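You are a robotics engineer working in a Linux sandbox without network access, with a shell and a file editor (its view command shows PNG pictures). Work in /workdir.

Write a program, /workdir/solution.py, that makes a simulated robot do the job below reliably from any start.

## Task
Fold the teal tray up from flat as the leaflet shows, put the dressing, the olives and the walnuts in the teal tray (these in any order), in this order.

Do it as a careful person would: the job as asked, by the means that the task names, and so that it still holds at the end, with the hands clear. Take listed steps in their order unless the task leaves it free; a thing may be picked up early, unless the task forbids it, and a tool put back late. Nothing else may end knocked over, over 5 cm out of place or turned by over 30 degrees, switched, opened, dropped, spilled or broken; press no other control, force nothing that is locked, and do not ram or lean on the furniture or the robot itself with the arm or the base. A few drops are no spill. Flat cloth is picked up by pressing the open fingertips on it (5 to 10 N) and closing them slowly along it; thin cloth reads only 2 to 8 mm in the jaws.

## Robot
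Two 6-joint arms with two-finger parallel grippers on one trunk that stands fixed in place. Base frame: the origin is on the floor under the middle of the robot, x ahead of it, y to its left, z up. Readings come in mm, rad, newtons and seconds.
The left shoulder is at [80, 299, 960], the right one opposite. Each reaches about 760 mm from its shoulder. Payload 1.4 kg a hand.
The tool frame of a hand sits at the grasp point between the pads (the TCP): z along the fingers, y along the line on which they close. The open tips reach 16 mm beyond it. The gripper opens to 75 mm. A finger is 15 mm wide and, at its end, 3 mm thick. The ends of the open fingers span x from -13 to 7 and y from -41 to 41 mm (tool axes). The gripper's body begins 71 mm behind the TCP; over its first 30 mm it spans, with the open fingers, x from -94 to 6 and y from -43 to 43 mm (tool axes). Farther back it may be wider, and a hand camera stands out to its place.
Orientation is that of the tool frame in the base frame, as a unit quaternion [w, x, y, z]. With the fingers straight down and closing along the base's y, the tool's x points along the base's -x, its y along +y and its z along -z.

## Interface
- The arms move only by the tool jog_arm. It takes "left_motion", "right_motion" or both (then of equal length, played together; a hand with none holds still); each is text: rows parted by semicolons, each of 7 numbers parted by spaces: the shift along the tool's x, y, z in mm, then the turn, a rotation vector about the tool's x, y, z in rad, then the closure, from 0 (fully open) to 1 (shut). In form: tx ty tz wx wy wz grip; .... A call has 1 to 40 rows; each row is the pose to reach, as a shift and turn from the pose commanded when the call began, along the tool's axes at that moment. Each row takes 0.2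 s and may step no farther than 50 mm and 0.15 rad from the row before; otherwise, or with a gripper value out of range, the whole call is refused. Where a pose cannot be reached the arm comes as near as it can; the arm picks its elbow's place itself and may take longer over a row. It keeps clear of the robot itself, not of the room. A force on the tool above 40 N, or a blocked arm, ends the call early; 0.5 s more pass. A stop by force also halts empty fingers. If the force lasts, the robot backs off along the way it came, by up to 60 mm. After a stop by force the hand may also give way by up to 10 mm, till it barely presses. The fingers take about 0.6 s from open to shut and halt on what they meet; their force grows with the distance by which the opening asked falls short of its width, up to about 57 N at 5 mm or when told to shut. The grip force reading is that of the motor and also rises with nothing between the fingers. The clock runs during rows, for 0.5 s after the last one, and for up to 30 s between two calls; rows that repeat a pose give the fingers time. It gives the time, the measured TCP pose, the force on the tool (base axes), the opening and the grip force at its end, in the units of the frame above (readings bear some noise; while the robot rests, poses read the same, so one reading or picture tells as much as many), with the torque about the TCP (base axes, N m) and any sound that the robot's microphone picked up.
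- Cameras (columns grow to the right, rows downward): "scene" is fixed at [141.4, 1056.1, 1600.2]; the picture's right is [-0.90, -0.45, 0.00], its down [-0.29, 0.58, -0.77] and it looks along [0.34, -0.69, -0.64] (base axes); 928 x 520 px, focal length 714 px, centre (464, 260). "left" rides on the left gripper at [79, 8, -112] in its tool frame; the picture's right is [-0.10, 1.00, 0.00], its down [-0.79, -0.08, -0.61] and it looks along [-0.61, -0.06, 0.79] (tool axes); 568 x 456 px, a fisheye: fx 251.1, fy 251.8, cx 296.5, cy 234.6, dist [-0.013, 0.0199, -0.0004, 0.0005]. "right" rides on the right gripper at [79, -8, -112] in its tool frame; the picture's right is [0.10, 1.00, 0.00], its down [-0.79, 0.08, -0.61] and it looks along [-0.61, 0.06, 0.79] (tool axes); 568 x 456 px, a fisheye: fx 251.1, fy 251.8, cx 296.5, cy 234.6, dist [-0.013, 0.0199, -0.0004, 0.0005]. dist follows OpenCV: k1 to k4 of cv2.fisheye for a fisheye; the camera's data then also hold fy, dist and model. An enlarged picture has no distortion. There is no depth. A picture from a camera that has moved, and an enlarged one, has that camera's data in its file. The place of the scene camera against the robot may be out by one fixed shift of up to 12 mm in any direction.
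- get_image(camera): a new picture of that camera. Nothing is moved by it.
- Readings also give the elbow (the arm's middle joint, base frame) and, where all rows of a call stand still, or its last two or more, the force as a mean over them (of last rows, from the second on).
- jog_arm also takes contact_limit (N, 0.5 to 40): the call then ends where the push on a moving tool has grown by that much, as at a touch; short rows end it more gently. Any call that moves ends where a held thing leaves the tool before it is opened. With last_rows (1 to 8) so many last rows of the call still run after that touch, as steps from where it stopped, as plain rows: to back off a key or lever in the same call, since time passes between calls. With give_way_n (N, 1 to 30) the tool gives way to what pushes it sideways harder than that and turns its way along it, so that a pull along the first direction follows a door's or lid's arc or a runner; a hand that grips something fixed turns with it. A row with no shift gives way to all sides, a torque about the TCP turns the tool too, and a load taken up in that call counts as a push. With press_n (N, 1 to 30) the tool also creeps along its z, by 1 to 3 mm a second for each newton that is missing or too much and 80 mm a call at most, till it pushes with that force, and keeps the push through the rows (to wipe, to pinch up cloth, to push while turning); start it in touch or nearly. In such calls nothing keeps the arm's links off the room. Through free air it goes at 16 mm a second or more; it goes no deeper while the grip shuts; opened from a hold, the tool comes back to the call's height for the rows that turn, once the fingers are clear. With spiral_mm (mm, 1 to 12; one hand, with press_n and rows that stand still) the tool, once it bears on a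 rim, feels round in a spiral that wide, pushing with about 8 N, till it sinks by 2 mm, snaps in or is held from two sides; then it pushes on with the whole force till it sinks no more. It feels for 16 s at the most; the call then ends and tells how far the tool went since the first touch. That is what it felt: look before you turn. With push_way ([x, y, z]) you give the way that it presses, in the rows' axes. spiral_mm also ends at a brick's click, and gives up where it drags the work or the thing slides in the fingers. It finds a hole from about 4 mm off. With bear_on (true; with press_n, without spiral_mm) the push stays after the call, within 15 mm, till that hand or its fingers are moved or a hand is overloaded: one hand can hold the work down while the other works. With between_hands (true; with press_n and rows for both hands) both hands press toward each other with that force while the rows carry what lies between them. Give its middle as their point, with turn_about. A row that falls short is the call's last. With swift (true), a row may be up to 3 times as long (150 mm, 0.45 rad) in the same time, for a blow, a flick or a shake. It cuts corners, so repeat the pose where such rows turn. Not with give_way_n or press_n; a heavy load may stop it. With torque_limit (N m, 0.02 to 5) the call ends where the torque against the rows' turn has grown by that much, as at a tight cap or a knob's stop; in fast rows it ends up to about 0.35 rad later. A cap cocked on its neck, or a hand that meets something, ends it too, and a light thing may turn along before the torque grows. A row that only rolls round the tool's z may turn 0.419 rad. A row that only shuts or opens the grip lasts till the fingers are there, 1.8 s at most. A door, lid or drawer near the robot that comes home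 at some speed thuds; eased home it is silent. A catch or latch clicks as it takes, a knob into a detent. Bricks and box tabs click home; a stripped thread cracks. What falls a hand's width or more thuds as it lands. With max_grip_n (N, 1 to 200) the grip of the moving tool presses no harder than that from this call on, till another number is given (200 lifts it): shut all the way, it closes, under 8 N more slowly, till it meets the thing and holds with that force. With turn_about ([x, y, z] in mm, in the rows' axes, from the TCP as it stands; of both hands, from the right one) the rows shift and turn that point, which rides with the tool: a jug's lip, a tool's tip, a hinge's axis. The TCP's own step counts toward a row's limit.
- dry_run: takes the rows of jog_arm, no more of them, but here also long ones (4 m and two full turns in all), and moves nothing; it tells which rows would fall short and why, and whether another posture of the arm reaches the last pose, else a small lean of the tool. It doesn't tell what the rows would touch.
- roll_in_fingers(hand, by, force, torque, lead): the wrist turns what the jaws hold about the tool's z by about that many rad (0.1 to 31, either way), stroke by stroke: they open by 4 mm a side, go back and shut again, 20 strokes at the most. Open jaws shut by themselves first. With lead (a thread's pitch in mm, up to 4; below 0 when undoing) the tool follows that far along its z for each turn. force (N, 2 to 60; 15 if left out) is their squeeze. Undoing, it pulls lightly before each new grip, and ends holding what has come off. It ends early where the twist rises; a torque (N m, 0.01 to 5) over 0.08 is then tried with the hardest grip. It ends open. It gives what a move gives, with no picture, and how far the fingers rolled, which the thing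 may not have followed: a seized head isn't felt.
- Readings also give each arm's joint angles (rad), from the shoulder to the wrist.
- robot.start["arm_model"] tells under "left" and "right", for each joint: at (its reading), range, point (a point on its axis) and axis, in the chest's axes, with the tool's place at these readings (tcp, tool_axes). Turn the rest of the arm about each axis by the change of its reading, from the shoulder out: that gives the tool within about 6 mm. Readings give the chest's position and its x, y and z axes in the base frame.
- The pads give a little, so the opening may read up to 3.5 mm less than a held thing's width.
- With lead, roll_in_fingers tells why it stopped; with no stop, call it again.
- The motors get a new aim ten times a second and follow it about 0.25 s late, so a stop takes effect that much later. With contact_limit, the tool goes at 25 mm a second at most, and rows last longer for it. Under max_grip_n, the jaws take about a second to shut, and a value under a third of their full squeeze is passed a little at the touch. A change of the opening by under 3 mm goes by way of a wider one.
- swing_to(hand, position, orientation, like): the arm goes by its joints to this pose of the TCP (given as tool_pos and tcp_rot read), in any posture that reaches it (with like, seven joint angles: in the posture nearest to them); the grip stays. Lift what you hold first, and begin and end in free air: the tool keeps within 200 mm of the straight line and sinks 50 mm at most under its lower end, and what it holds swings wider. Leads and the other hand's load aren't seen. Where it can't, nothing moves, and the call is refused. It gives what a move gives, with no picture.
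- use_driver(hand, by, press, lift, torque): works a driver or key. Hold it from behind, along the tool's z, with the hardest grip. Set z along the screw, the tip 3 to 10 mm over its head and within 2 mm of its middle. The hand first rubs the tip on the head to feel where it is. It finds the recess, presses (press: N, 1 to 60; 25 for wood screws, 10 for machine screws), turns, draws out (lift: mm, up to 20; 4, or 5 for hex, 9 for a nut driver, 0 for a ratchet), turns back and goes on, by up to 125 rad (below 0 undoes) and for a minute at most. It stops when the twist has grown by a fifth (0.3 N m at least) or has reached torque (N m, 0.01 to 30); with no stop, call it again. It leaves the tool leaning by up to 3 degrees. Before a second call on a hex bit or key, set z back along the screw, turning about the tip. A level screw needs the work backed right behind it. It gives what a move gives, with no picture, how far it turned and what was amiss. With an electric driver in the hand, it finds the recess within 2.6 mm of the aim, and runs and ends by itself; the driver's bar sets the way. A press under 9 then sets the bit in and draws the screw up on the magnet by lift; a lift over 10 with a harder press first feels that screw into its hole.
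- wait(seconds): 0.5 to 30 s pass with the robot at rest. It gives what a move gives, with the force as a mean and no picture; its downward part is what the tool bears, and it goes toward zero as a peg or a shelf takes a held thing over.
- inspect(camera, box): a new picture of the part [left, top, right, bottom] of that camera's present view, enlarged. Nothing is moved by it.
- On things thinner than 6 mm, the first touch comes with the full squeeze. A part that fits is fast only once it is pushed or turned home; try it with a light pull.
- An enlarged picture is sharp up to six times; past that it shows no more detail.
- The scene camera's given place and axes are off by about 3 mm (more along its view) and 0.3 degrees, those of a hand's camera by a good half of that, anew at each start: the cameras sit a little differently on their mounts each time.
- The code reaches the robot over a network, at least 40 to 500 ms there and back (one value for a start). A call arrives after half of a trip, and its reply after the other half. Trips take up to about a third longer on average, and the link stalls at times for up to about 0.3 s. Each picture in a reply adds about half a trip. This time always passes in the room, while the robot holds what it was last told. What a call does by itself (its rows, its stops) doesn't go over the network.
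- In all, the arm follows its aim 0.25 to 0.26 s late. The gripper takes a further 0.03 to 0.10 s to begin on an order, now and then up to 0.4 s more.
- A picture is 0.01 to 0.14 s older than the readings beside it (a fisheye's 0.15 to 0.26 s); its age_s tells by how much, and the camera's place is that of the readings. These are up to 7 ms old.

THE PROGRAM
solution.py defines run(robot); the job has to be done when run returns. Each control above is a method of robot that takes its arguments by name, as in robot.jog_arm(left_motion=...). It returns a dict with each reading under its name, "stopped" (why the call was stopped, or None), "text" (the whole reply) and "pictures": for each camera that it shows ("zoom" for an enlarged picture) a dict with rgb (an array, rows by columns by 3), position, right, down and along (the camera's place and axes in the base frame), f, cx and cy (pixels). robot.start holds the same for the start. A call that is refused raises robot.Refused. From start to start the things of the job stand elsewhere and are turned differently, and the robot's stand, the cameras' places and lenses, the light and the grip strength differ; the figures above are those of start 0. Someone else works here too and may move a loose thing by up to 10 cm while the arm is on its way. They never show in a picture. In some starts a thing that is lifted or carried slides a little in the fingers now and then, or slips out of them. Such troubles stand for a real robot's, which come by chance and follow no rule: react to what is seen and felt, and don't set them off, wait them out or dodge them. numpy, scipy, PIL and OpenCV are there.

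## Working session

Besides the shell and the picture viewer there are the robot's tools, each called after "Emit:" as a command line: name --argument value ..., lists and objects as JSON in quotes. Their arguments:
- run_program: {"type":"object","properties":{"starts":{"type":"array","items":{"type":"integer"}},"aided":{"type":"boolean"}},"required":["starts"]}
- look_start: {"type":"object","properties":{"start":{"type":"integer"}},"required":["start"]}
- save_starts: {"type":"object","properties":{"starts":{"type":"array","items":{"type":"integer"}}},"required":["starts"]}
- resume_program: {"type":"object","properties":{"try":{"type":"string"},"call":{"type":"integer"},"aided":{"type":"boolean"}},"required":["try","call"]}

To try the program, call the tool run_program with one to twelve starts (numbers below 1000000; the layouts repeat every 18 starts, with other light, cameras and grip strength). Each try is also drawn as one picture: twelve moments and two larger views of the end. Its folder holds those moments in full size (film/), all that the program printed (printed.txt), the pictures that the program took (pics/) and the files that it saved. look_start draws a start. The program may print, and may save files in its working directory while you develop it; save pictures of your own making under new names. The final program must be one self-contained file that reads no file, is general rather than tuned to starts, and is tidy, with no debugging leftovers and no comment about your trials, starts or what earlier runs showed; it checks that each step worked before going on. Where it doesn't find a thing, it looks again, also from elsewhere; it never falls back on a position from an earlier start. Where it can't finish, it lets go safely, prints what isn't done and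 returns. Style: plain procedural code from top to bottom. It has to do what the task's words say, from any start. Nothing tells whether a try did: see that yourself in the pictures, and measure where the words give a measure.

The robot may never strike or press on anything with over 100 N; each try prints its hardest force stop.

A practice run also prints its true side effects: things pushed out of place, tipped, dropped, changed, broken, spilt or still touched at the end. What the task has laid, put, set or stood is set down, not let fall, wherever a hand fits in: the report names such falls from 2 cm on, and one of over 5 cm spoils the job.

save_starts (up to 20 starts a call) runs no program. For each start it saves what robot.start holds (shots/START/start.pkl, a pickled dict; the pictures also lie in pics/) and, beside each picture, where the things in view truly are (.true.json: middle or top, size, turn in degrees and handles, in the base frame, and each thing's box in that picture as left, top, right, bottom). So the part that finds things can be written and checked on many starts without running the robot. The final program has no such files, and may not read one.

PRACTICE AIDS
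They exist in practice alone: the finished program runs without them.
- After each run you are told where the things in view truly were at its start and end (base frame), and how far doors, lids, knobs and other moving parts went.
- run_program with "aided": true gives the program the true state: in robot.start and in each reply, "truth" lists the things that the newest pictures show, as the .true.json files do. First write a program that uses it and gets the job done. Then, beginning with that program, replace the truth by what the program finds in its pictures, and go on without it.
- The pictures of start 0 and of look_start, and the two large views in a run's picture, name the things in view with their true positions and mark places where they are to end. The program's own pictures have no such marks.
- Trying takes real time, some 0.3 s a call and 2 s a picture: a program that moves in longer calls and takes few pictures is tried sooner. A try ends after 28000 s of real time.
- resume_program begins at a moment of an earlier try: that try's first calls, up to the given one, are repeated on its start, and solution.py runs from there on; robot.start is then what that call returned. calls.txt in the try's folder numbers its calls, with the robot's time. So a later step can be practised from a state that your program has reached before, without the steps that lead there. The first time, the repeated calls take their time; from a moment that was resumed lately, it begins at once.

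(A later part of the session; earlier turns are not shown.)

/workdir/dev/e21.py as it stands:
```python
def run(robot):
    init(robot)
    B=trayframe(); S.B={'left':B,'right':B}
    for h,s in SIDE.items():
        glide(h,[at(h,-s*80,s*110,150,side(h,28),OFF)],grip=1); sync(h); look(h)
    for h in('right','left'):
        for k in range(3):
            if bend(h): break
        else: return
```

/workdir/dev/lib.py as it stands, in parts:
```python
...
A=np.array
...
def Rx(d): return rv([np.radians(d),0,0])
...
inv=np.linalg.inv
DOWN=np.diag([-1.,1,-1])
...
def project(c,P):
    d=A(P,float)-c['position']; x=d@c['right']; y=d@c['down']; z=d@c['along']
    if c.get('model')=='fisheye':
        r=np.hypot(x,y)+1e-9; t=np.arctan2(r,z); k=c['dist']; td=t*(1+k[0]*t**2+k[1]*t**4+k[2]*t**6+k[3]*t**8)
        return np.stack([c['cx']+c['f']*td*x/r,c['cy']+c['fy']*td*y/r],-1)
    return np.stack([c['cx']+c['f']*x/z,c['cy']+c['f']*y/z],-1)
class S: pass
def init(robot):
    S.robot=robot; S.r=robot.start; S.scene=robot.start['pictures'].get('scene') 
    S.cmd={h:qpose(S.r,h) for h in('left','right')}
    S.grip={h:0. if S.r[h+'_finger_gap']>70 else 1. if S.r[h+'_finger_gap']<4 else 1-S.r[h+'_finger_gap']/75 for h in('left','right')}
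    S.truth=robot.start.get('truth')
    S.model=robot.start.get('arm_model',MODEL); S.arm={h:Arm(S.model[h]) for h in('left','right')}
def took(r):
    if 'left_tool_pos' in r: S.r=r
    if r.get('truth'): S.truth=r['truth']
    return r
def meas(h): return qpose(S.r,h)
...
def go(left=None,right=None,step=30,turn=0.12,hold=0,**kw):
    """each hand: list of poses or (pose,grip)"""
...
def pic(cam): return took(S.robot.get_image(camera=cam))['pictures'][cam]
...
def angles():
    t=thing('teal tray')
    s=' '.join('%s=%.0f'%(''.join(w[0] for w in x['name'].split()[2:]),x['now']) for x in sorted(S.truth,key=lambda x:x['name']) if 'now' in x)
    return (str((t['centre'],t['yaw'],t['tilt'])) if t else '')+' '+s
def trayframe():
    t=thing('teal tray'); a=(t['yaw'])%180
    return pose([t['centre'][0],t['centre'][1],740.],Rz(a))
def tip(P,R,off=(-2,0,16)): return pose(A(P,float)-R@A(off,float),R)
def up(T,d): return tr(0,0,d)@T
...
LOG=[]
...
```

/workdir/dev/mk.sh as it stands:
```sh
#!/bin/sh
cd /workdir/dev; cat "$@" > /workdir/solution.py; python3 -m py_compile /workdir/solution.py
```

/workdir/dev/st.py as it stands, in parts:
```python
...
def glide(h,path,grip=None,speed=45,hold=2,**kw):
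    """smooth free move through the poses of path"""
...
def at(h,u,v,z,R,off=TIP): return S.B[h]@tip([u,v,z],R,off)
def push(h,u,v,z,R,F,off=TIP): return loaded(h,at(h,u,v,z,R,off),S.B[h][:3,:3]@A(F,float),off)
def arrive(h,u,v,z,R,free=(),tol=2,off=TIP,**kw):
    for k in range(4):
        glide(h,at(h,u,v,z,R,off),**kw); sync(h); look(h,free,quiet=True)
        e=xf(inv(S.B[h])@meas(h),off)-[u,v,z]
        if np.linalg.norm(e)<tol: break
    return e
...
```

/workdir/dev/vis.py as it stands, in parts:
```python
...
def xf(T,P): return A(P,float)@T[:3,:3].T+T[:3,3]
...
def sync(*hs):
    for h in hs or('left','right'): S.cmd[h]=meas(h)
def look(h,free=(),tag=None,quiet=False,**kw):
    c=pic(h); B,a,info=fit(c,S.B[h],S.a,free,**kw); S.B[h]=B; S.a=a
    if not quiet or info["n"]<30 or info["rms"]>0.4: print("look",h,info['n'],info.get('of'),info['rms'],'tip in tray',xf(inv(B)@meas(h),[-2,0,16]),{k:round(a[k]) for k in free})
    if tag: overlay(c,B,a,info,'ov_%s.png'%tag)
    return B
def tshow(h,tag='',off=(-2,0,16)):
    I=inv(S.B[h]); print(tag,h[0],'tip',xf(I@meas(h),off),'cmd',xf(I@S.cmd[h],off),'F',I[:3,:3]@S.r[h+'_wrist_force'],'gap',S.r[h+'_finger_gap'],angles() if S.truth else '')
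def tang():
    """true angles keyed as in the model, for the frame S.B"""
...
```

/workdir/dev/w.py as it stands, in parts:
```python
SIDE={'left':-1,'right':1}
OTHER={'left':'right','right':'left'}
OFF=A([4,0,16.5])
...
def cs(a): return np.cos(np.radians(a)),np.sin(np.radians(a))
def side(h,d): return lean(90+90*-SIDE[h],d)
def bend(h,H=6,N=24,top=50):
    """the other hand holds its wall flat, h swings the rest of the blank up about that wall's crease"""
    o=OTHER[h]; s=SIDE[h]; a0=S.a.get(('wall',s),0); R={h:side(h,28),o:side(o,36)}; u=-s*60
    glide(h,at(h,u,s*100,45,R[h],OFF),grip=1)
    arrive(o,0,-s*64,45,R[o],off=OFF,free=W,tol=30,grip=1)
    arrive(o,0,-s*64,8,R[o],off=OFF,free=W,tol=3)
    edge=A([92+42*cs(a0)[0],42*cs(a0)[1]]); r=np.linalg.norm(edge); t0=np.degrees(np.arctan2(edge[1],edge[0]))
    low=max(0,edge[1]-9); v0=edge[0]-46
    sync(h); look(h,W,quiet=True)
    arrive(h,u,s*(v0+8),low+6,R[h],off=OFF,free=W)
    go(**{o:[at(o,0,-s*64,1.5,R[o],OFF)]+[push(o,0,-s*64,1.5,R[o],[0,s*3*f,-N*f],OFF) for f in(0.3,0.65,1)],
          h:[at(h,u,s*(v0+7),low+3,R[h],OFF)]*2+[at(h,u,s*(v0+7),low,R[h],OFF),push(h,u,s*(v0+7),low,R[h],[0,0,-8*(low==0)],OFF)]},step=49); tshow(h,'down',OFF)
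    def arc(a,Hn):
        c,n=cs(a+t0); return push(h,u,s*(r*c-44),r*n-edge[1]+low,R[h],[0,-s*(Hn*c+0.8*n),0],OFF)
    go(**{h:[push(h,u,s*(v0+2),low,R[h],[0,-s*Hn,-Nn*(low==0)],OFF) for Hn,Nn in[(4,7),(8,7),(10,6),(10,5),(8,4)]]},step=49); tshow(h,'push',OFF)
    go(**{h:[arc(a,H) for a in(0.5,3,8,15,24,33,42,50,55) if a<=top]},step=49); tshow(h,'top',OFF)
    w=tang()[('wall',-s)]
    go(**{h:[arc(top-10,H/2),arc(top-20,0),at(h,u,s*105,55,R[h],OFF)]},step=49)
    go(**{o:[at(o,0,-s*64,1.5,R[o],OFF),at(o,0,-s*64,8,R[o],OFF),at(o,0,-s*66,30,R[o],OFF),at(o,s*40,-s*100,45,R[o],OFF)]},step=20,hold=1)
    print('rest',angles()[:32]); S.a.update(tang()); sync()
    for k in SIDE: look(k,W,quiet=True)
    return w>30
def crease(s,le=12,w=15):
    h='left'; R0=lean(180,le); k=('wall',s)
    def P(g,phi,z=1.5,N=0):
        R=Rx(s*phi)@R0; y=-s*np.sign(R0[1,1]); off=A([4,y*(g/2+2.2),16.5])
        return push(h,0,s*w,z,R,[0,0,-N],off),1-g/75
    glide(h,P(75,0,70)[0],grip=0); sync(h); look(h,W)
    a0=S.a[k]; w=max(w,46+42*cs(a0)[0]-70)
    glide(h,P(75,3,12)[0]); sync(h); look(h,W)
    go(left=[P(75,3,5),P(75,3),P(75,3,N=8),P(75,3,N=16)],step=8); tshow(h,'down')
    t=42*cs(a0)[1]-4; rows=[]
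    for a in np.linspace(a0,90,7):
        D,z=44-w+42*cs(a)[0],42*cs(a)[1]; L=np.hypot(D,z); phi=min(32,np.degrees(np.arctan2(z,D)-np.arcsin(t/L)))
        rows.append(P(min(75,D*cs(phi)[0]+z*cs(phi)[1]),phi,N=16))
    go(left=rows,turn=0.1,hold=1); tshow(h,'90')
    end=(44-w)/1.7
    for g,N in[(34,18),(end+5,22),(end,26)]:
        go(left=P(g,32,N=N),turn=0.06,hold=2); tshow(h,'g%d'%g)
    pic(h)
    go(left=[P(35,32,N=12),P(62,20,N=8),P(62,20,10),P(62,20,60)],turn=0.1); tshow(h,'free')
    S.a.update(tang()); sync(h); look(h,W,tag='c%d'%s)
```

View /workdir/runs/035_start10/z.png

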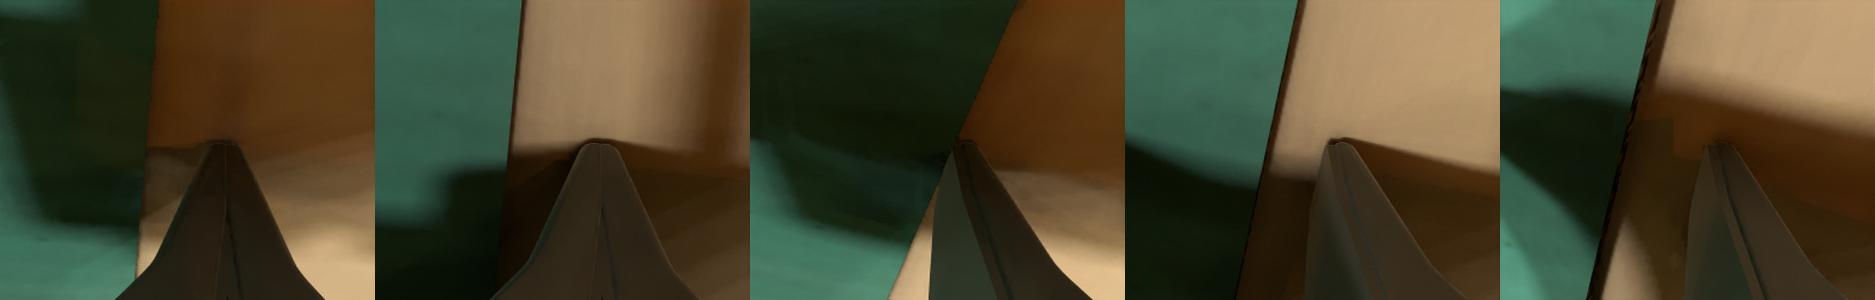

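```bash
cd /workdir/dev; python3 - <<'EOF'
s=open('w.py').read()
i=s.index('def bend'); j=s.index('def crease')
s=s[:i]+'''def bend(h,N=26,top=50,g=30):
    """the other hand holds its wall flat, h swings the rest of the blank up about that wall's crease"""
    o=OTHER[h]; s=SIDE[h]; a0=S.a.get(('wall',s),0); R=Rx(-s*10)@side(h,22); Ro=side(o,36); u=-s*60
    off=A([4,s*np.sign(R[1,1])*g/2,16.5])
    glide(h,at(h,u,s*100,45,R,off),grip=1-g/75)
    arrive(o,0,-s*64,45,Ro,off=OFF,free=W,tol=30,grip=1)
    arrive(o,0,-s*64,8,Ro,off=OFF,free=W,tol=3)
    edge=A([92+42*cs(a0)[0],42*cs(a0)[1]]); r=np.linalg.norm(edge); t0=np.degrees(np.arctan2(edge[1],edge[0]))
    low=max(0,edge[1]-9); v0=edge[0]-46; k=low==0
    sync(h); look(h,W,quiet=True)
    arrive(h,u,s*(v0+4),low+5,R,off=off,free=W,tol=1.5)
    P=lambda dv,z,Hn,Nn:push(h,u,s*(v0+dv),low+z,R,[0,-s*Hn,-Nn*k],off)
    go(**{o:[at(o,0,-s*64,1.5,Ro,OFF)]+[push(o,0,-s*64,1.5,Ro,[0,s*4*f,-N*f],OFF) for f in(0.3,0.65,1)],
          h:[P(4,5,0,0),P(4,3,0,0),P(3,0,0,0),P(3,0,0,6)]},step=49); tshow(h,'down',off)
    def arc(a,Hn):
        c,n=cs(a+t0); return push(h,u,s*(r*c-46),r*n-edge[1]+low,R,[0,-s*Hn,0],off)
    go(**{h:[P(0,0,Hn,Nn) for Hn,Nn in[(5,6),(9,6),(12,6),(12,5),(11,4),(10,3)]]},step=49); tshow(h,'push',off)
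    go(**{h:[P(0,0,9,1)]+[arc(a,Hn) for a,Hn in[(1,9),(2.5,9),(5,9),(9,9),(14,9),(20,8),(27,7),(35,6),(43,5),(top,5)]]},step=49); tshow(h,'top',off)
    w=tang()[('wall',-s)]
    go(**{h:[arc(top-10,3),arc(top-20,0),at(h,u,s*105,55,R,off)]},step=49)
    go(**{o:[at(o,0,-s*64,1.5,Ro,OFF),at(o,0,-s*64,8,Ro,OFF),at(o,0,-s*66,30,Ro,OFF),at(o,s*40,-s*100,45,Ro,OFF)]},step=20,hold=1)
    print('rest',angles()[:32]); S.a.update(tang()); sync()
    for k in SIDE: look(k,W,quiet=True)
    return w>30
'''+s[j:]
open('w.py','w').write(s)
s=open('vis.py').read()
s=s.replace("angles() if S.truth else '')","angles()[:S.w] if S.truth else '')").replace("S.B={};","S.w=32;S.B={};")
open('vis.py','w').write(s)
EOF
./mk.sh lib.py vis.py st.py w.py e21.py
```

```text
(no output)
```

Emit:
run_program --starts '[2,10]' --aided true

```text
start 2: the program ran to its end; ended at 72 s after 63 calls; force stops 0; side effects: none; picture: runs/036_start2/film.png
truly, at the start (base frame, mm): teal tray middle [413.0, 118.0, 741.0], turned -82.0 degrees; dressing middle [659.0, -130.0, 796.0], turned -46.0 degrees; teal tray inside top [417.0, 118.0, 742.0], turned -82.0 degrees; olives middle [667.0, -209.0, 790.0], turned -38.0 degrees; walnuts middle [675.0, -289.0, 783.0], turned -30.0 degrees; teal tray front wall middle [347.0, 109.0, 741.0], turned to -0.0 degrees (shut 90.0, open 0.0); teal tray left front ear middle [332.0, 230.0, 741.0], turned to 0.0 degrees (shut 90.0, open 0.0); teal tray right front ear middle [365.0, -12.0, 741.0], turned to 0.0 degrees (shut 90.0, open 0.0); teal tray left outer wall middle [396.0, 244.0, 741.0], turned to 0.0 degrees (shut 90.0, open 0.0); teal tray right outer wall middle [431.0, -8.0, 741.0], turned to 0.0 degrees (shut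 90.0, open 0.0); teal tray left wall top middle [393.0, 267.0, 741.0], turned to -0.0 degrees (shut 90.0, open 0.0); teal tray right wall top middle [434.0, -31.0, 741.0], turned to -0.0 degrees (shut 90.0, open 0.0); teal tray back wall middle [480.0, 127.0, 741.0], turned to -0.0 degrees (shut 90.0, open 0.0); teal tray left inner wall middle [390.0, 289.0, 741.0], turned to -0.0 degrees (shut 90.0, open 0.0); teal tray right inner wall middle [437.0, -53.0, 741.0], turned to -0.0 degrees (shut 90.0, open 0.0); teal tray left back ear middle [461.0, 248.0, 741.0], turned to 0.0 degrees (shut 90.0, open 0.0)
truly, at the end (base frame, mm): teal tray middle [418.0, 115.0, 741.0], turned -80.0 degrees; dressing middle [659.0, -130.0, 796.0], turned -46.0 degrees; teal tray inside top [422.0, 116.0, 742.0], turned -80.0 degrees; olives middle [667.0, -209.0, 790.0], turned -38.0 degrees; walnuts middle [675.0, -289.0, 783.0], turned -30.0 degrees; teal tray back wall middle [484.0, 127.0, 741.0], turned to 0.0 degrees (shut 90.0, open 0.0); teal tray right front ear middle [374.0, -16.0, 741.0], turned to -0.0 degrees (shut 90.0, open 0.0); teal tray front wall middle [352.0, 104.0, 741.0], turned to -0.0 degrees (shut 90.0, open 0.0); teal tray left back ear middle [462.0, 247.0, 741.0], turned to 0.2 degrees (shut 90.0, open 0.0); teal tray right outer wall middle [439.0, -10.0, 741.0], turned to 0.1 degrees (shut 90.0, open 0.0); teal tray left outer wall middle [397.0, 241.0, 741.0], turned to 0.1 degrees (shut 90.0, open 0.0); teal tray right wall top middle [443.0, -33.0, 741.0], turned to -0.0 degrees (shut 90.0, open 0.0); teal tray left wall top middle [393.0, 264.0, 741.0], turned to -0.0 degrees (shut 90.0, open 0.0); teal tray right inner wall middle [446.0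, -55.0, 741.0], turned to -0.0 degrees (shut 90.0, open 0.0); teal tray left inner wall middle [389.0, 286.0, 741.0], turned to -0.0 degrees (shut 90.0, open 0.0); teal tray right back ear middle [502.0, 5.0, 741.0], turned to 0.2 degrees (shut 90.0, open 0.0)
truly, parts that move: teal tray front wall turns from 90 (shut) to 0 (open) degrees: -0 at the start, -0 to -0 on the way, -0 at the end; teal tray left front ear turns from 90 (shut) to 0 (open) degrees: 0 at the start, 0 to 0 on the way, -0 at the end; teal tray right front ear turns from 90 (shut) to 0 (open) degrees: 0 at the start, 0 to 0 on the way, -0 at the end; teal tray left outer wall turns from 90 (shut) to 0 (open) degrees: 0 at the start, 0 to 0.1 on the way, 0.1 at the end; teal tray right outer wall turns from 90 (shut) to 0 (open) degrees: 0 at the start, 0 to 0.1 on the way, 0.1 at the end; teal tray left wall top turns from 90 (shut) to 0 (open) degrees: -0 at the start, -0 to -0 on the way, -0 at the end; teal tray right wall top turns from 90 (shut) to 0 (open) degrees: -0 at the start, -0 to -0 on the way, -0 at the end; teal tray back wall turns from 90 (shut) to 0 (open) degrees: -0 at the start, -0 to 0.6 on the way, 0 at the end
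look left 220 220 0.13 tip in tray [  75.  -109.1  154.3] {}
look right 223 223 0.15 tip in tray [-85.7 111.6 147.9] {}
down r tip [-64.7  94.8  -0.5] cmd [-65.7  96.9  -4.5] F [ 0.5 -0.3  3. ] gap 30.0 [413, 118, 741] -82 t0| W -0 -0 
push r tip [-62.5  82.5   1.1] cmd [-55.9  51.8  10. ] F [ 1.4  4.  -0.2] gap 30.5 [414, 118, 741] -82 t0| W -0 0 |
top r tip [-57.8  20.2 111.7] cmd [-57.3  20.4 108.1] F [-1.6  2.2 -0.1] gap 30.0 [414, 118, 741] -82 t0| W -0 0 |
rest [415, 117, 741] -82 t0| W -0 0 |
down r tip [-61.1  92.8  -1. ] cmd [-65.6  96.9  -4.5] F [ 0.2 -0.8  6. ] gap 29.9 [415, 117, 741] -82 t0| W -0 0 |
push r tip [-59.8  81.6   0.3] cmd [-55.9  51.6  10.1] F [1.3 4.5 1.5] gap 30.5 [416, 116, 741] -81 t0| W -0 0 |
top r tip [-56.1  20.8 108.2] cmd [-57.4  20.5 108.2] F [-2.   2.9 -1.6] gap 30.0 [416, 116, 742] -81 t1| W -0 1 |
rest [416, 116, 741] -81 t0| W -0 0 |
down r tip [-62.7  94.2  -1.2] cmd [-65.5  97.   -4.5] F [ 0.7 -0.9  4.6] gap 30.0 [416, 116, 741] -81 t0| W -0 0 |
push r tip [-63.7  80.4   1. ] cmd [-55.9  51.3  10.2] F [2.2 3.5 0.2] gap 30.5 [418, 116, 741] -80 t0| W -0 0 |
top r tip [-58.6  20.6 109.3] cmd [-57.4  20.  108. ] F [-1.8  3.3 -0.1] gap 30.0 [418, 116, 741] -80 t0| W -0 -0 
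rest [418, 115, 741] -80 t0| W -0 0 |

start 10: the program ran to its end; ended at 82 s after 67 calls; force stops 0; side effects: none; picture: runs/036_start10/film.png
truly, at the start (base frame, mm): teal tray middle [375.0, 18.0, 741.0], turned 94.0 degrees; dressing middle [318.0, -372.0, 796.0], turned 51.0 degrees; teal tray inside top [371.0, 18.0, 742.0], turned 94.0 degrees; olives middle [396.0, -354.0, 790.0], turned 59.0 degrees; walnuts middle [474.0, -336.0, 783.0], turned 67.0 degrees; teal tray back wall middle [308.0, 14.0, 741.0], turned to -0.0 degrees (shut 90.0, open 0.0); teal tray left back ear middle [318.0, -108.0, 741.0], turned to 0.0 degrees (shut 90.0, open 0.0); teal tray right back ear middle [302.0, 136.0, 741.0], turned to 0.0 degrees (shut 90.0, open 0.0); teal tray left outer wall middle [383.0, -108.0, 741.0], turned to 0.0 degrees (shut 90.0, open 0.0); teal tray front wall middle [442.0, 23.0, 741.0], turned to -0.0 degrees (shut 90.0, open 0.0); teal tray right outer wall middle [367.0, 145.0, 741.0], turned to 0.0 degrees (shut 90.0, open 0.0); teal tray left wall top middle [385.0, -132.0, 741.0], turned to -0.0 degrees (shut 90.0, open 0.0); teal tray right wall top middle [365.0, 168.0, 741.0], turned to -0.0 degrees (shut 90.0, open 0.0); teal tray left inner wall middle [386.0, -154.0, 741.0], turned to -0.0 degrees (shut 90.0, open 0.0); teal tray left front ear middle [448.0, -100.0, 741.0], turned to 0.0 degrees (shut 90.0, open 0.0); teal tray right inner wall middle [364.0, 191.0, 741.0], turned to -0.0 degrees (shut 90.0, open 0.0)
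truly, at the end (base frame, mm): teal tray middle [380.0, 15.0, 741.0], turned 95.0 degrees; dressing middle [318.0, -372.0, 796.0], turned 51.0 degrees; teal tray inside top [376.0, 15.0, 742.0], turned 95.0 degrees; olives middle [396.0, -354.0, 790.0], turned 59.0 degrees; teal tray front wall middle [446.0, 21.0, 741.0], turned to 0.3 degrees (shut 90.0, open 0.0); teal tray left back ear middle [325.0, -112.0, 741.0], turned to -0.0 degrees (shut 90.0, open 0.0); teal tray back wall middle [313.0, 10.0, 741.0], turned to 0.1 degrees (shut 90.0, open 0.0); teal tray right front ear middle [434.0, 143.0, 741.0], turned to 0.5 degrees (shut 90.0, open 0.0); tray leaflet middle [568.0, 165.0, 873.0], turned -82.0 degrees; teal tray left outer wall middle [390.0, -111.0, 741.0], turned to 0.1 degrees (shut 90.0, open 0.0); teal tray right outer wall middle [369.0, 142.0, 741.0], turned to 0.1 degrees (shut 90.0, open 0.0); teal tray left wall top middle [392.0, -134.0, 741.0], turned to -0.0 degrees (shut 90.0, open 0.0); teal tray right wall top middle [367.0, 165.0, 741.0], turned to -0.0 degrees (shut 90.0, open 0.0); teal tray left inner wall middle [394.0, -157.0, 741.0], turned to -0.0 degrees (shut 90.0, open 0.0); teal tray right inner wall middle [365.0, 188.0, 741.0], turned to -0.0 degrees (shut 90.0, open 0.0); teal tray left front ear middle [455.0, -101.0, 741.0], turned to 0.7 degrees (shut 90.0, open 0.0)
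truly, parts that move: teal tray back wall turns from 90 (shut) to 0 (open) degrees: -0 at the start, -0.1 to 0.1 on the way, 0.1 at the end; teal tray left back ear turns from 90 (shut) to 0 (open) degrees: 0 at the start, 0 to 0 on the way, -0 at the end; teal tray right back ear turns from 90 (shut) to 0 (open) degrees: 0 at the start, 0 to 0 on the way, -0 at the end; teal tray left outer wall turns from 90 (shut) to 0 (open) degrees: 0 at the start, 0 to 0.1 on the way, 0.1 at the end; teal tray front wall turns from 90 (shut) to 0 (open) degrees: -0 at the start, -0 to 0.8 on the way, 0.3 at the end; teal tray right outer wall turns from 90 (shut) to 0 (open) degrees: 0 at the start, 0 to 0.1 on the way, 0.1 at the end; teal tray left wall top turns from 90 (shut) to 0 (open) degrees: -0 at the start, -0 to -0 on the way, -0 at the end; teal tray right wall top turns from 90 (shut) to 0 (open) degrees: -0 at the start, -0 to -0 on the way, -0 at the end
look left 76 76 0.16 tip in tray [  77.8 -110.9  154.5] {}
look right 228 228 0.15 tip in tray [-92.4 108.4 147.5] {}
down r tip [-61.1  92.9   1.5] cmd [-65.6  96.3  -3.1] F [-0.8  0.4 11.6] gap 30.0 [375, 18, 741] 94 t0| W -0 0 | +
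push r tip [-63.1  82.    2.2] cmd [-54.3  52.9   9.7] F [0.8 4.7 7. ] gap 30.3 [376, 18, 741] 94 t0| W -0 -0 | 
top r tip [-56.9  21.2 108.5] cmd [-56.5  20.8 108. ] F [ 0.1 -0.4  0.1] gap 30.0 [376, 18, 742] 94 t1| W -0 1 | +
rest [377, 17, 741] 94 t0| W -0 0 | +
down r tip [-61.   92.9   1.1] cmd [-65.5  96.4  -3.1] F [-0.4  1.4 10.5] gap 30.0 [377, 17, 741] 94 t0| W -0 0 | +
push r tip [-63.5  81.2   2.4] cmd [-54.3  52.5   9.8] F [0.3 6.9 3.1] gap 30.3 [379, 16, 741] 95 t0| W -0 0 | +
top r tip [-57.8  21.  108.7] cmd [-56.6  20.6 108. ] F [-1.5  1.4 -0.2] gap 30.0 [379, 16, 742] 95 t1| W 0 1 | +e
rest [379, 16, 741] 95 t0| W 0 0 | +e
down r tip [-60.7  92.7   1.2] cmd [-65.4  96.5  -3.1] F [-1.1  1.1 12.9] gap 30.0 [379, 16, 741] 95 t0| W 0 0 | +e
push r tip [-63.   88.1   1.9] cmd [-54.3  51.9  10. ] F [-1.1  7.6 13.5] gap 30.7 [379, 16, 741] 95 t0| W 0 0 | +e
top r tip [-56.8  20.3 108.1] cmd [-56.6  20.5 108.1] F [ 0.5 -0.6  0. ] gap 30.0 [379, 16, 742] 95 t1| W 0 1 | +e
rest [380, 15, 741] 95 t0| W 0 0 | +e
```

```bash
cd /workdir/dev; cat > e22.py <<'EOF'
def czoom(h,off,half=22):
    c=pic(h); q=project(c,xf(meas(h),off))
    return took(S.robot.inspect(camera=h,box=[int(q[0]-half*1.25),int(q[1]-half),int(q[0]+half*1.25),int(q[1]+half)]))['pictures']['zoom']['rgb']
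def trial(h,g,phi,le,prof,n,shots=None):
    s=SIDE[h]; u=-s*60; R=Rx(-s*phi)@side(h,le); y=s*np.sign(R[1,1])
    off=A([4,y*(g/2 if g else -2.2),16.5])
    arrive(h,u,s*92,5,R,off=off,grip=1-g/75,tol=1.5)
    P=lambda v,z,Hn,Nn:push(h,u,s*v,z,R,[0,-s*Hn,-Nn],off)
    go(**{h:[P(91,3,0,0),P(91,0,0,0),P(91,0,0,6)]+[P(88,0,a,b) for a,b in prof]},step=49)
    p=xf(inv(S.B[h])@meas(h),off); F=S.B[h][:3,:3].T@S.r[h+'_wrist_force']
    if shots is not None: shots.append(czoom(h,off))
    H=prof[-1][0]-1
    go(**{h:[P(88,0,H,1)]+[P(134*cs(a)[0]-46,134*cs(a)[1],H,0) for a in(1,2.5,5,9)[:n]]},step=49)
    q=xf(inv(S.B[h])@meas(h),off)
    if shots is not None: shots.append(czoom(h,off))
    print('g',g,'phi',phi,'H',H,'N',prof[-1][1],'n',n,'push',p[1:],F[1:],'top',q[1:],angles()[:32])
    go(**{h:[P(88,8,H/2,0),P(90,6,0,0),P(98,10,0,0)]},step=49)
    sync(h); look(h,quiet=True)
def run(robot):
    init(robot)
    B=trayframe(); S.B={'left':B,'right':B}
    for h,s in SIDE.items():
        glide(h,[at(h,-s*80,s*110,150,side(h,28),OFF)],grip=1); sync(h); look(h)
    o='left'; Ro=side(o,36)
    arrive(o,0,-64,45,Ro,off=OFF,tol=30); arrive(o,0,-64,8,Ro,off=OFF,tol=3)
    go(left=[at(o,0,-64,1.5,Ro,OFF)]+[push(o,0,-64,1.5,Ro,[0,3*f,-28*f],OFF) for f in(0.3,0.65,1)],step=49)
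    shots=[]
    hi=[(5,6),(9,6),(12,6),(12,5),(11,4),(10,3)]; lo=[(4,6),(8,6),(9,6),(9,6)]; hn=[(5,6),(9,7),(12,9),(14,10),(14,10),(12,9)]
    for n in(1,2,3,4): trial('right',30,10,22,hi,n,shots)
    for prof in(lo,hn):
        for g,phi in((30,10),(30,3),(0,0)):
            for k in range(2): trial('right',g,phi,22,prof,4)
    shots=[cv2.resize(x,(375,300)) for x in shots]
    cv2.imwrite('z.png',np.vstack([np.hstack(shots[::2]),np.hstack(shots[1::2])])[...,::-1])
EOF
./mk.sh lib.py vis.py st.py w.py e22.py
```

```text
(no output)
```

Emit:
run_program --starts '[10]' --aided true

```text
start 10: the program ran to its end; ended at 175 s after 165 calls; force stops 0; side effects: topping tray front is still touched; picture: runs/037_start10/film.png
truly, at the start (base frame, mm): teal tray middle [375.0, 18.0, 741.0], turned 94.0 degrees; dressing middle [318.0, -372.0, 796.0], turned 51.0 degrees; teal tray inside top [371.0, 18.0, 742.0], turned 94.0 degrees; olives middle [396.0, -354.0, 790.0], turned 59.0 degrees; walnuts middle [474.0, -336.0, 783.0], turned 67.0 degrees; teal tray back wall middle [308.0, 14.0, 741.0], turned to -0.0 degrees (shut 90.0, open 0.0); teal tray left back ear middle [318.0, -108.0, 741.0], turned to 0.0 degrees (shut 90.0, open 0.0); teal tray right back ear middle [302.0, 136.0, 741.0], turned to 0.0 degrees (shut 90.0, open 0.0); teal tray left outer wall middle [383.0, -108.0, 741.0], turned to 0.0 degrees (shut 90.0, open 0.0); teal tray front wall middle [442.0, 23.0, 741.0], turned to -0.0 degrees (shut 90.0, open 0.0); teal tray right outer wall middle [367.0, 145.0, 741.0], turned to 0.0 degrees (shut 90.0, open 0.0); teal tray left wall top middle [385.0, -132.0, 741.0], turned to -0.0 degrees (shut 90.0, open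 0.0); teal tray right wall top middle [365.0, 168.0, 741.0], turned to -0.0 degrees (shut 90.0, open 0.0); teal tray left inner wall middle [386.0, -154.0, 741.0], turned to -0.0 degrees (shut 90.0, open 0.0); teal tray left front ear middle [448.0, -100.0, 741.0], turned to 0.0 degrees (shut 90.0, open 0.0); teal tray right inner wall middle [364.0, 191.0, 741.0], turned to -0.0 degrees (shut 90.0, open 0.0)
truly, at the end (base frame, mm): teal tray middle [381.0, 17.0, 741.0], turned 96.0 degrees; dressing middle [318.0, -372.0, 796.0], turned 51.0 degrees; teal tray inside top [377.0, 16.0, 742.0], turned 96.0 degrees; olives middle [396.0, -354.0, 790.0], turned 59.0 degrees; teal tray front wall middle [447.0, 24.0, 741.0], turned to 0.5 degrees (shut 90.0, open 0.0); teal tray back wall middle [314.0, 9.0, 742.0], turned to 1.2 degrees (shut 90.0, open 0.0); teal tray left back ear middle [329.0, -112.0, 742.0], turned to 0.1 degrees (shut 90.0, open 0.0); teal tray right front ear middle [432.0, 146.0, 741.0], turned to 0.3 degrees (shut 90.0, open 0.0); teal tray left outer wall middle [395.0, -109.0, 741.0], turned to 0.2 degrees (shut 90.0, open 0.0); teal tray left front ear middle [459.0, -98.0, 741.0], turned to 0.7 degrees (shut 90.0, open 0.0); teal tray right outer wall middle [366.0, 143.0, 741.0], turned to 0.2 degrees (shut 90.0, open 0.0); teal tray left wall top middle [397.0, -133.0, 742.0], turned to -0.0 degrees (shut 90.0, open 0.0); teal tray left inner wall middle [400.0, -155.0, 742.0], turned to -0.0 degrees (shut 90.0, open 0.0); teal tray right wall top middle [364.0, 166.0, 742.0], turned to -0.0 degrees (shut 90.0, open 0.0); teal tray right back ear middle [302.0, 131.0, 742.0], turned to 0.0 degrees (shut 90.0, open 0.0); teal tray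 right inner wall middle [361.0, 189.0, 742.0], turned to -0.0 degrees (shut 90.0, open 0.0)
truly, parts that move: teal tray back wall turns from 90 (shut) to 0 (open) degrees: -0 at the start, -0.1 to 2.7 on the way, 1.2 at the end; teal tray left back ear turns from 90 (shut) to 0 (open) degrees: 0 at the start, 0 to 0.1 on the way, 0.1 at the end; teal tray right back ear turns from 90 (shut) to 0 (open) degrees: 0 at the start, 0 to 0 on the way, 0 at the end; teal tray left outer wall turns from 90 (shut) to 0 (open) degrees: 0 at the start, 0 to 0.2 on the way, 0.2 at the end; teal tray front wall turns from 90 (shut) to 0 (open) degrees: -0 at the start, -0.1 to 9 on the way, 0.5 at the end; teal tray right outer wall turns from 90 (shut) to 0 (open) degrees: 0 at the start, 0 to 0.2 on the way, 0.2 at the end; teal tray left wall top turns from 90 (shut) to 0 (open) degrees: -0 at the start, -0 to -0 on the way, -0 at the end; teal tray right wall top turns from 90 (shut) to 0 (open) degrees: -0 at the start, -0 to -0 on the way, -0 at the end
look left 76 76 0.16 tip in tray [  77.8 -110.9  154.5] {}
look right 228 228 0.15 tip in tray [-92.4 108.4 147.5] {}
g 30 phi 10 H 9 N 3 n 1 push [87.   2.2] [ 8.1 12.7] top [82.7  3.4] [375, 18, 741] 94 t0| W -0 0 | +
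g 30 phi 10 H 9 N 3 n 2 push [82.9  2.6] [8.  8.1] top [82.5  6. ] [376, 18, 742] 94 t1| W -0 1 | +
g 30 phi 10 H 9 N 3 n 3 push [83.5  1.1] [ 7.1 10.8] top [82.2 10.7] [376, 18, 745] 94 t4| W 0 4 | +e
g 30 phi 10 H 9 N 3 n 4 push [83.3  0.9] [6.2 6.6] top [80.4 20.7] [377, 18, 748] 94 t9| W 2 9 | +e
g 30 phi 10 H 8 N 6 n 4 push [83.4  0.3] [6.  4.4] top [80.1 21.4] [377, 18, 748] 94 t9| W 2 9 | +e
g 30 phi 10 H 8 N 6 n 4 push [88.2 -0. ] [ 9.  13.8] top [80.9 20.6] [377, 18, 748] 94 t9| W 2 8 | +e
g 30 phi 3 H 8 N 6 n 4 push [83.6 -0.1] [5.5 7.2] top [60.4 25.1] [376, 18, 742] 94 t1| W 1 1 | +e
g 30 phi 3 H 8 N 6 n 4 push [83.9  0.3] [8.2 7.5] top [61.7 23.3] [376, 18, 742] 94 t1| W 1 1 | +e
g 0 phi 0 H 8 N 6 n 4 push [82.7  0.7] [7.4 7.8] top [79.3 21.5] [377, 18, 748] 95 t8| W 2 8 | +e
g 0 phi 0 H 8 N 6 n 4 push [87.8  0.9] [ 9.4 15.1] top [80.5 20.6] [377, 18, 747] 95 t8| W 2 8 | +e
g 30 phi 10 H 11 N 9 n 4 push [80.5  0.6] [7.3 7.5] top [76.8 22.2] [379, 18, 748] 95 t9| W 2 9 | +e
g 30 phi 10 H 11 N 9 n 4 push [83.4  0.5] [ 8.6 11.6] top [79.7 20.3] [379, 17, 747] 95 t8| W 2 8 | +e
g 30 phi 3 H 11 N 9 n 4 push [81.8  0.2] [10.5  6.6] top [47.8 28.6] [380, 17, 742] 96 t1| W -0 1 | +
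g 30 phi 3 H 11 N 9 n 4 push [82.9  0.5] [5.8 7.8] top [79.5 21.1] [380, 17, 747] 96 t8| W 2 8 | +e
g 0 phi 0 H 11 N 9 n 4 push [82.7  1.4] [11.1  4.6] top [78.9 21.8] [381, 17, 748] 96 t9| W 3 9 | +e
g 0 phi 0 H 11 N 9 n 4 push [81.7  0.3] [8.1 7.7] top [77.9 21.3] [381, 17, 748] 96 t8| W 3 8 | +e
```

```bash
cd /workdir/dev; cat > e23.py <<'EOF'
def trial(h,g,phi,le,prof,calls):
    s=SIDE[h]; u=-s*60; R=Rx(-s*phi)@side(h,le); y=s*np.sign(R[1,1])
    off=A([4,y*(g/2 if g else -2.2),16.5])
    arrive(h,u,s*92,5,R,off=off,grip=1-g/75,tol=1.5)
    P=lambda v,z,Hn,Nn:push(h,u,s*v,z,R,[0,-s*Hn,-Nn],off)
    go(**{h:[P(91,3,0,0),P(91,0,0,0),P(91,0,0,6)]+[P(88,0,a,b) for a,b in prof]},step=49); tshow(h,'push',off)
    for i,c in enumerate(calls):
        go(**{h:[P(88,0,9,1)]*(i==0)+[P(134*cs(a)[0]-46,134*cs(a)[1],H,0) for a,H in c]},step=49); tshow(h,c[-1],off)
    go(**{h:[P(80,40,3,0),P(95,40,0,0),P(105,20,0,0)]},step=49); tshow(h,'rest',off)
    sync(h); look(h,quiet=True)
    return tang()[('wall',-s)]>3
def run(robot):
    init(robot)
    B=trayframe(); S.B={'left':B,'right':B}
    for h,s in SIDE.items():
        glide(h,[at(h,-s*80,s*110,150,side(h,28),OFF)],grip=1); sync(h); look(h)
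    o='left'; Ro=side(o,36)
    arrive(o,0,-64,45,Ro,off=OFF,tol=30); arrive(o,0,-64,8,Ro,off=OFF,tol=3)
    go(left=[at(o,0,-64,1.5,Ro,OFF)]+[push(o,0,-64,1.5,Ro,[0,3*f,-28*f],OFF) for f in(0.3,0.65,1)],step=49)
    hi=[(5,6),(9,6),(12,6),(12,5),(11,4),(10,3)]
    c=[(1,9),(2.5,9),(5,9),(9,9),(14,9),(20,8),(27,7),(35,6),(43,5),(50,5)]
    if trial('right',30,10,22,hi,[c]): return
    if trial('right',30,10,22,hi,[c]): return
    trial('right',30,10,22,hi,[c[:4]]+[[x] for x in c[4:]])
EOF
./mk.sh lib.py vis.py st.py w.py e23.py
```

```text
(no output)
```

Emit:
run_program --starts '[10]' --aided true

```text
start 10: the program ran to its end; ended at 41 s after 29 calls; force stops 0; side effects: topping tray front is still touched; topping tray back is still touched; picture: runs/038_start10/film.png
truly, at the start (base frame, mm): teal tray middle [375.0, 18.0, 741.0], turned 94.0 degrees; dressing middle [318.0, -372.0, 796.0], turned 51.0 degrees; teal tray inside top [371.0, 18.0, 742.0], turned 94.0 degrees; olives middle [396.0, -354.0, 790.0], turned 59.0 degrees; walnuts middle [474.0, -336.0, 783.0], turned 67.0 degrees; teal tray back wall middle [308.0, 14.0, 741.0], turned to -0.0 degrees (shut 90.0, open 0.0); teal tray left back ear middle [318.0, -108.0, 741.0], turned to 0.0 degrees (shut 90.0, open 0.0); teal tray right back ear middle [302.0, 136.0, 741.0], turned to 0.0 degrees (shut 90.0, open 0.0); teal tray left outer wall middle [383.0, -108.0, 741.0], turned to 0.0 degrees (shut 90.0, open 0.0); teal tray front wall middle [442.0, 23.0, 741.0], turned to -0.0 degrees (shut 90.0, open 0.0); teal tray right outer wall middle [367.0, 145.0, 741.0], turned to 0.0 degrees (shut 90.0, open 0.0); teal tray left wall top middle [385.0,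 -132.0, 741.0], turned to -0.0 degrees (shut 90.0, open 0.0); teal tray right wall top middle [365.0, 168.0, 741.0], turned to -0.0 degrees (shut 90.0, open 0.0); teal tray left inner wall middle [386.0, -154.0, 741.0], turned to -0.0 degrees (shut 90.0, open 0.0); teal tray left front ear middle [448.0, -100.0, 741.0], turned to 0.0 degrees (shut 90.0, open 0.0); teal tray right inner wall middle [364.0, 191.0, 741.0], turned to -0.0 degrees (shut 90.0, open 0.0)
truly, at the end (base frame, mm): teal tray middle [377.0, 18.0, 749.0], turned 94.0 degrees; dressing middle [318.0, -372.0, 796.0], turned 51.0 degrees; teal tray inside top [373.0, 18.0, 751.0], turned 94.0 degrees; olives middle [396.0, -354.0, 790.0], turned 59.0 degrees; teal tray front wall middle [443.0, 23.0, 741.0], turned to 10.5 degrees (shut 90.0, open 0.0); teal tray back wall middle [311.0, 13.0, 762.0], turned to 0.4 degrees (shut 90.0, open 0.0); teal tray left back ear middle [322.0, -109.0, 761.0], turned to 0.0 degrees (shut 90.0, open 0.0); teal tray right front ear middle [432.0, 145.0, 741.0], turned to 0.4 degrees (shut 90.0, open 0.0); teal tray left outer wall middle [386.0, -109.0, 750.0], turned to 0.8 degrees (shut 90.0, open 0.0); teal tray left front ear middle [450.0, -99.0, 741.0], turned to 0.3 degrees (shut 90.0, open 0.0); teal tray left wall top middle [388.0, -132.0, 750.0], turned to -0.0 degrees (shut 90.0, open 0.0); teal tray right outer wall middle [367.0, 145.0, 750.0], turned to 0.8 degrees (shut 90.0, open 0.0); teal tray left inner wall middle [390.0, -154.0, 750.0], turned to -0.0 degrees (shut 90.0, open 0.0); teal tray right wall top middle [365.0, 168.0, 750.0], turned to -0.0 degrees (shut 90.0, open 0.0); teal tray right back ear middle [303.0, 135.0, 761.0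], turned to 0.0 degrees (shut 90.0, open 0.0); teal tray right inner wall middle [364.0, 190.0, 750.0], turned to -0.0 degrees (shut 90.0, open 0.0)
truly, parts that move: teal tray back wall turns from 90 (shut) to 0 (open) degrees: -0 at the start, -0.1 to 0.8 on the way, 0.4 at the end; teal tray left back ear turns from 90 (shut) to 0 (open) degrees: 0 at the start, 0 to 0 on the way, 0 at the end; teal tray right back ear turns from 90 (shut) to 0 (open) degrees: 0 at the start, 0 to 0 on the way, 0 at the end; teal tray left outer wall turns from 90 (shut) to 0 (open) degrees: 0 at the start, 0 to 0.8 on the way, 0.8 at the end; teal tray front wall turns from 90 (shut) to 0 (open) degrees: -0 at the start, -0 to 14.5 on the way, 10.5 at the end; teal tray right outer wall turns from 90 (shut) to 0 (open) degrees: 0 at the start, 0 to 0.8 on the way, 0.8 at the end; teal tray left wall top turns from 90 (shut) to 0 (open) degrees: -0 at the start, -0 to -0 on the way, -0 at the end; teal tray right wall top turns from 90 (shut) to 0 (open) degrees: -0 at the start, -0 to -0 on the way, -0 at the end
look left 76 76 0.16 tip in tray [  77.8 -110.9  154.5] {}
look right 228 228 0.15 tip in tray [-92.4 108.4 147.5] {}
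push r tip [-62.3  82.5   2.9] cmd [-54.3  52.9   9.7] F [-0.2  5.7  7.7] gap 30.3 [375, 18, 741] 94 t0| W -0 -0 | 
(50, 5) r tip [-57.7  20.8 108.9] cmd [-56.5  20.8 108. ] F [ 0.5  0.9 -0.4] gap 30.0 [375, 18, 742] 94 t1| W 0 1 | +e
rest r tip [-58.8 105.3  21.3] cmd [-60. 105.  20.] F [-0.2 -0.4  1.8] gap 30.0 [375, 18, 742] 94 t1| W 0 1 | +e
push r tip [-63.8  82.    1.8] cmd [-54.4  52.8   9.7] F [-3.   7.   0.9] gap 30.3 [376, 18, 741] 94 t1| W 0 1 | +e
(50, 5) r tip [-58.5  24.2 106.6] cmd [-56.6  20.7 108. ] F [-1.9  3.5 -0.4] gap 30.0 [377, 18, 752] 94 t14| W 1 14 | 
rest r tip [-58.6 104.9  21.6] cmd [-60. 105.  20.] F [-0.5 -1.   1.2] gap 30.0 [377, 18, 749] 94 t11| W 0 11 |
```

```bash
cd /workdir/dev; python3 - <<'EOF'
s=open('w.py').read()
i=s.index('def bend'); j=s.index('def crease')
s=s[:i]+'''def bend(h,N=30,top=44):
    """the other hand holds its wall flat, h swings the rest of the blank up about that wall's crease"""
    o=OTHER[h]; s=SIDE[h]; R=Rx(-s*3)@side(h,20); Ro=side(o,36); u=-s*60
    off=A([4,-2.2*s*np.sign(R[1,1]),16.5])
    a0=max(0,S.a.get(('wall',s),0)); b=max(0,S.a.get(('wall',-s),0)-2)
    edge=92*A(cs(b))+42*A(cs(a0+b)); r=np.linalg.norm(edge); t0=np.degrees(np.arctan2(edge[1],edge[0]))
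    low=max(0,edge[1]-12); k=low<2; low*=not k; v0=edge[0]-46+(edge[1]-low)*0.2
    glide(h,at(h,u,s*105,45,R,off),grip=1)
    arrive(o,0,-s*64,45,Ro,off=OFF,free=W,tol=30,grip=1)
    arrive(o,0,-s*64,8+b/2,Ro,off=OFF,free=W,tol=3)
    sync(h); look(h,W,quiet=True)
    arrive(h,u,s*(v0+4 if b<1 else 96),low+5,R,off=off,free=W,tol=1.5)
    P=lambda dv,z,Hn,Nn:push(h,u,s*(v0+dv),low+z,R,[0,-s*Hn,-Nn*k],off)
    go(**{o:[at(o,0,-s*64,1.5,Ro,OFF)]+[push(o,0,-s*64,1.5,Ro,[0,s*5*f,-N*f],OFF) for f in(0.3,0.65,1)]},step=49)
    def arc(a,Hn):
        c,n=cs(a+t0); return push(h,u,s*(r*c-46),r*n-edge[1]+low,R,[0,-s*Hn,0],off)
    f=1 if edge[1]<5 else 0.65
    go(**{h:[P(4,3,0,0),P(3,0,0,0),P(3,0,0,7)]+[P(0,0,Hn*f,Nn*f) for Hn,Nn in[(5,8),(9,9),(12,10),(14,10),(14,9),(12,8)]]},step=49); tshow(h,'push',off)
    go(**{h:[P(0,0,11*f,3)]+[arc(a,10*f) for a in(0.5,2,4.5,8,12,17,22,27,32,37,42,47) if a+t0<top+3]},step=49); tshow(h,'top',off)
    go(**{h:[arc(top-t0-8,4),arc(top-t0-18,0),at(h,u,s*105,55,R,off)]},step=49)
    go(**{o:[at(o,0,-s*64,1.5,Ro,OFF),at(o,0,-s*64,8,Ro,OFF),at(o,0,-s*66,30,Ro,OFF),at(o,s*40,-s*100,45,Ro,OFF)]},step=20,hold=1)
    print('rest',angles()[:32]); S.a.update(tang()); sync()
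    for k in SIDE: look(k,W,quiet=True)
    print({k:round(S.a[k]) for k in W}); S.a.update(tang())
    return S.a[('wall',-s)]>15
'''+s[j:]
open('w.py','w').write(s)
EOF
cat > e21.py <<'EOF'
def run(robot):
    init(robot)
    B=trayframe(); S.B={'left':B,'right':B}
    for h,s in SIDE.items():
        glide(h,[at(h,-s*80,s*110,150,side(h,28),OFF)],grip=1); sync(h); look(h)
    for h in('right','left'):
        for k in range(4):
            if bend(h): break
        else: return
    glide('right',[up(S.cmd['right'],80),tip([330,-200,930],DOWN)])
    glide('left',up(S.cmd['left'],60))
    print('CALLS',len(LOG))
EOF
./mk.sh lib.py vis.py st.py w.py e21.py
```

```text
(no output)
```

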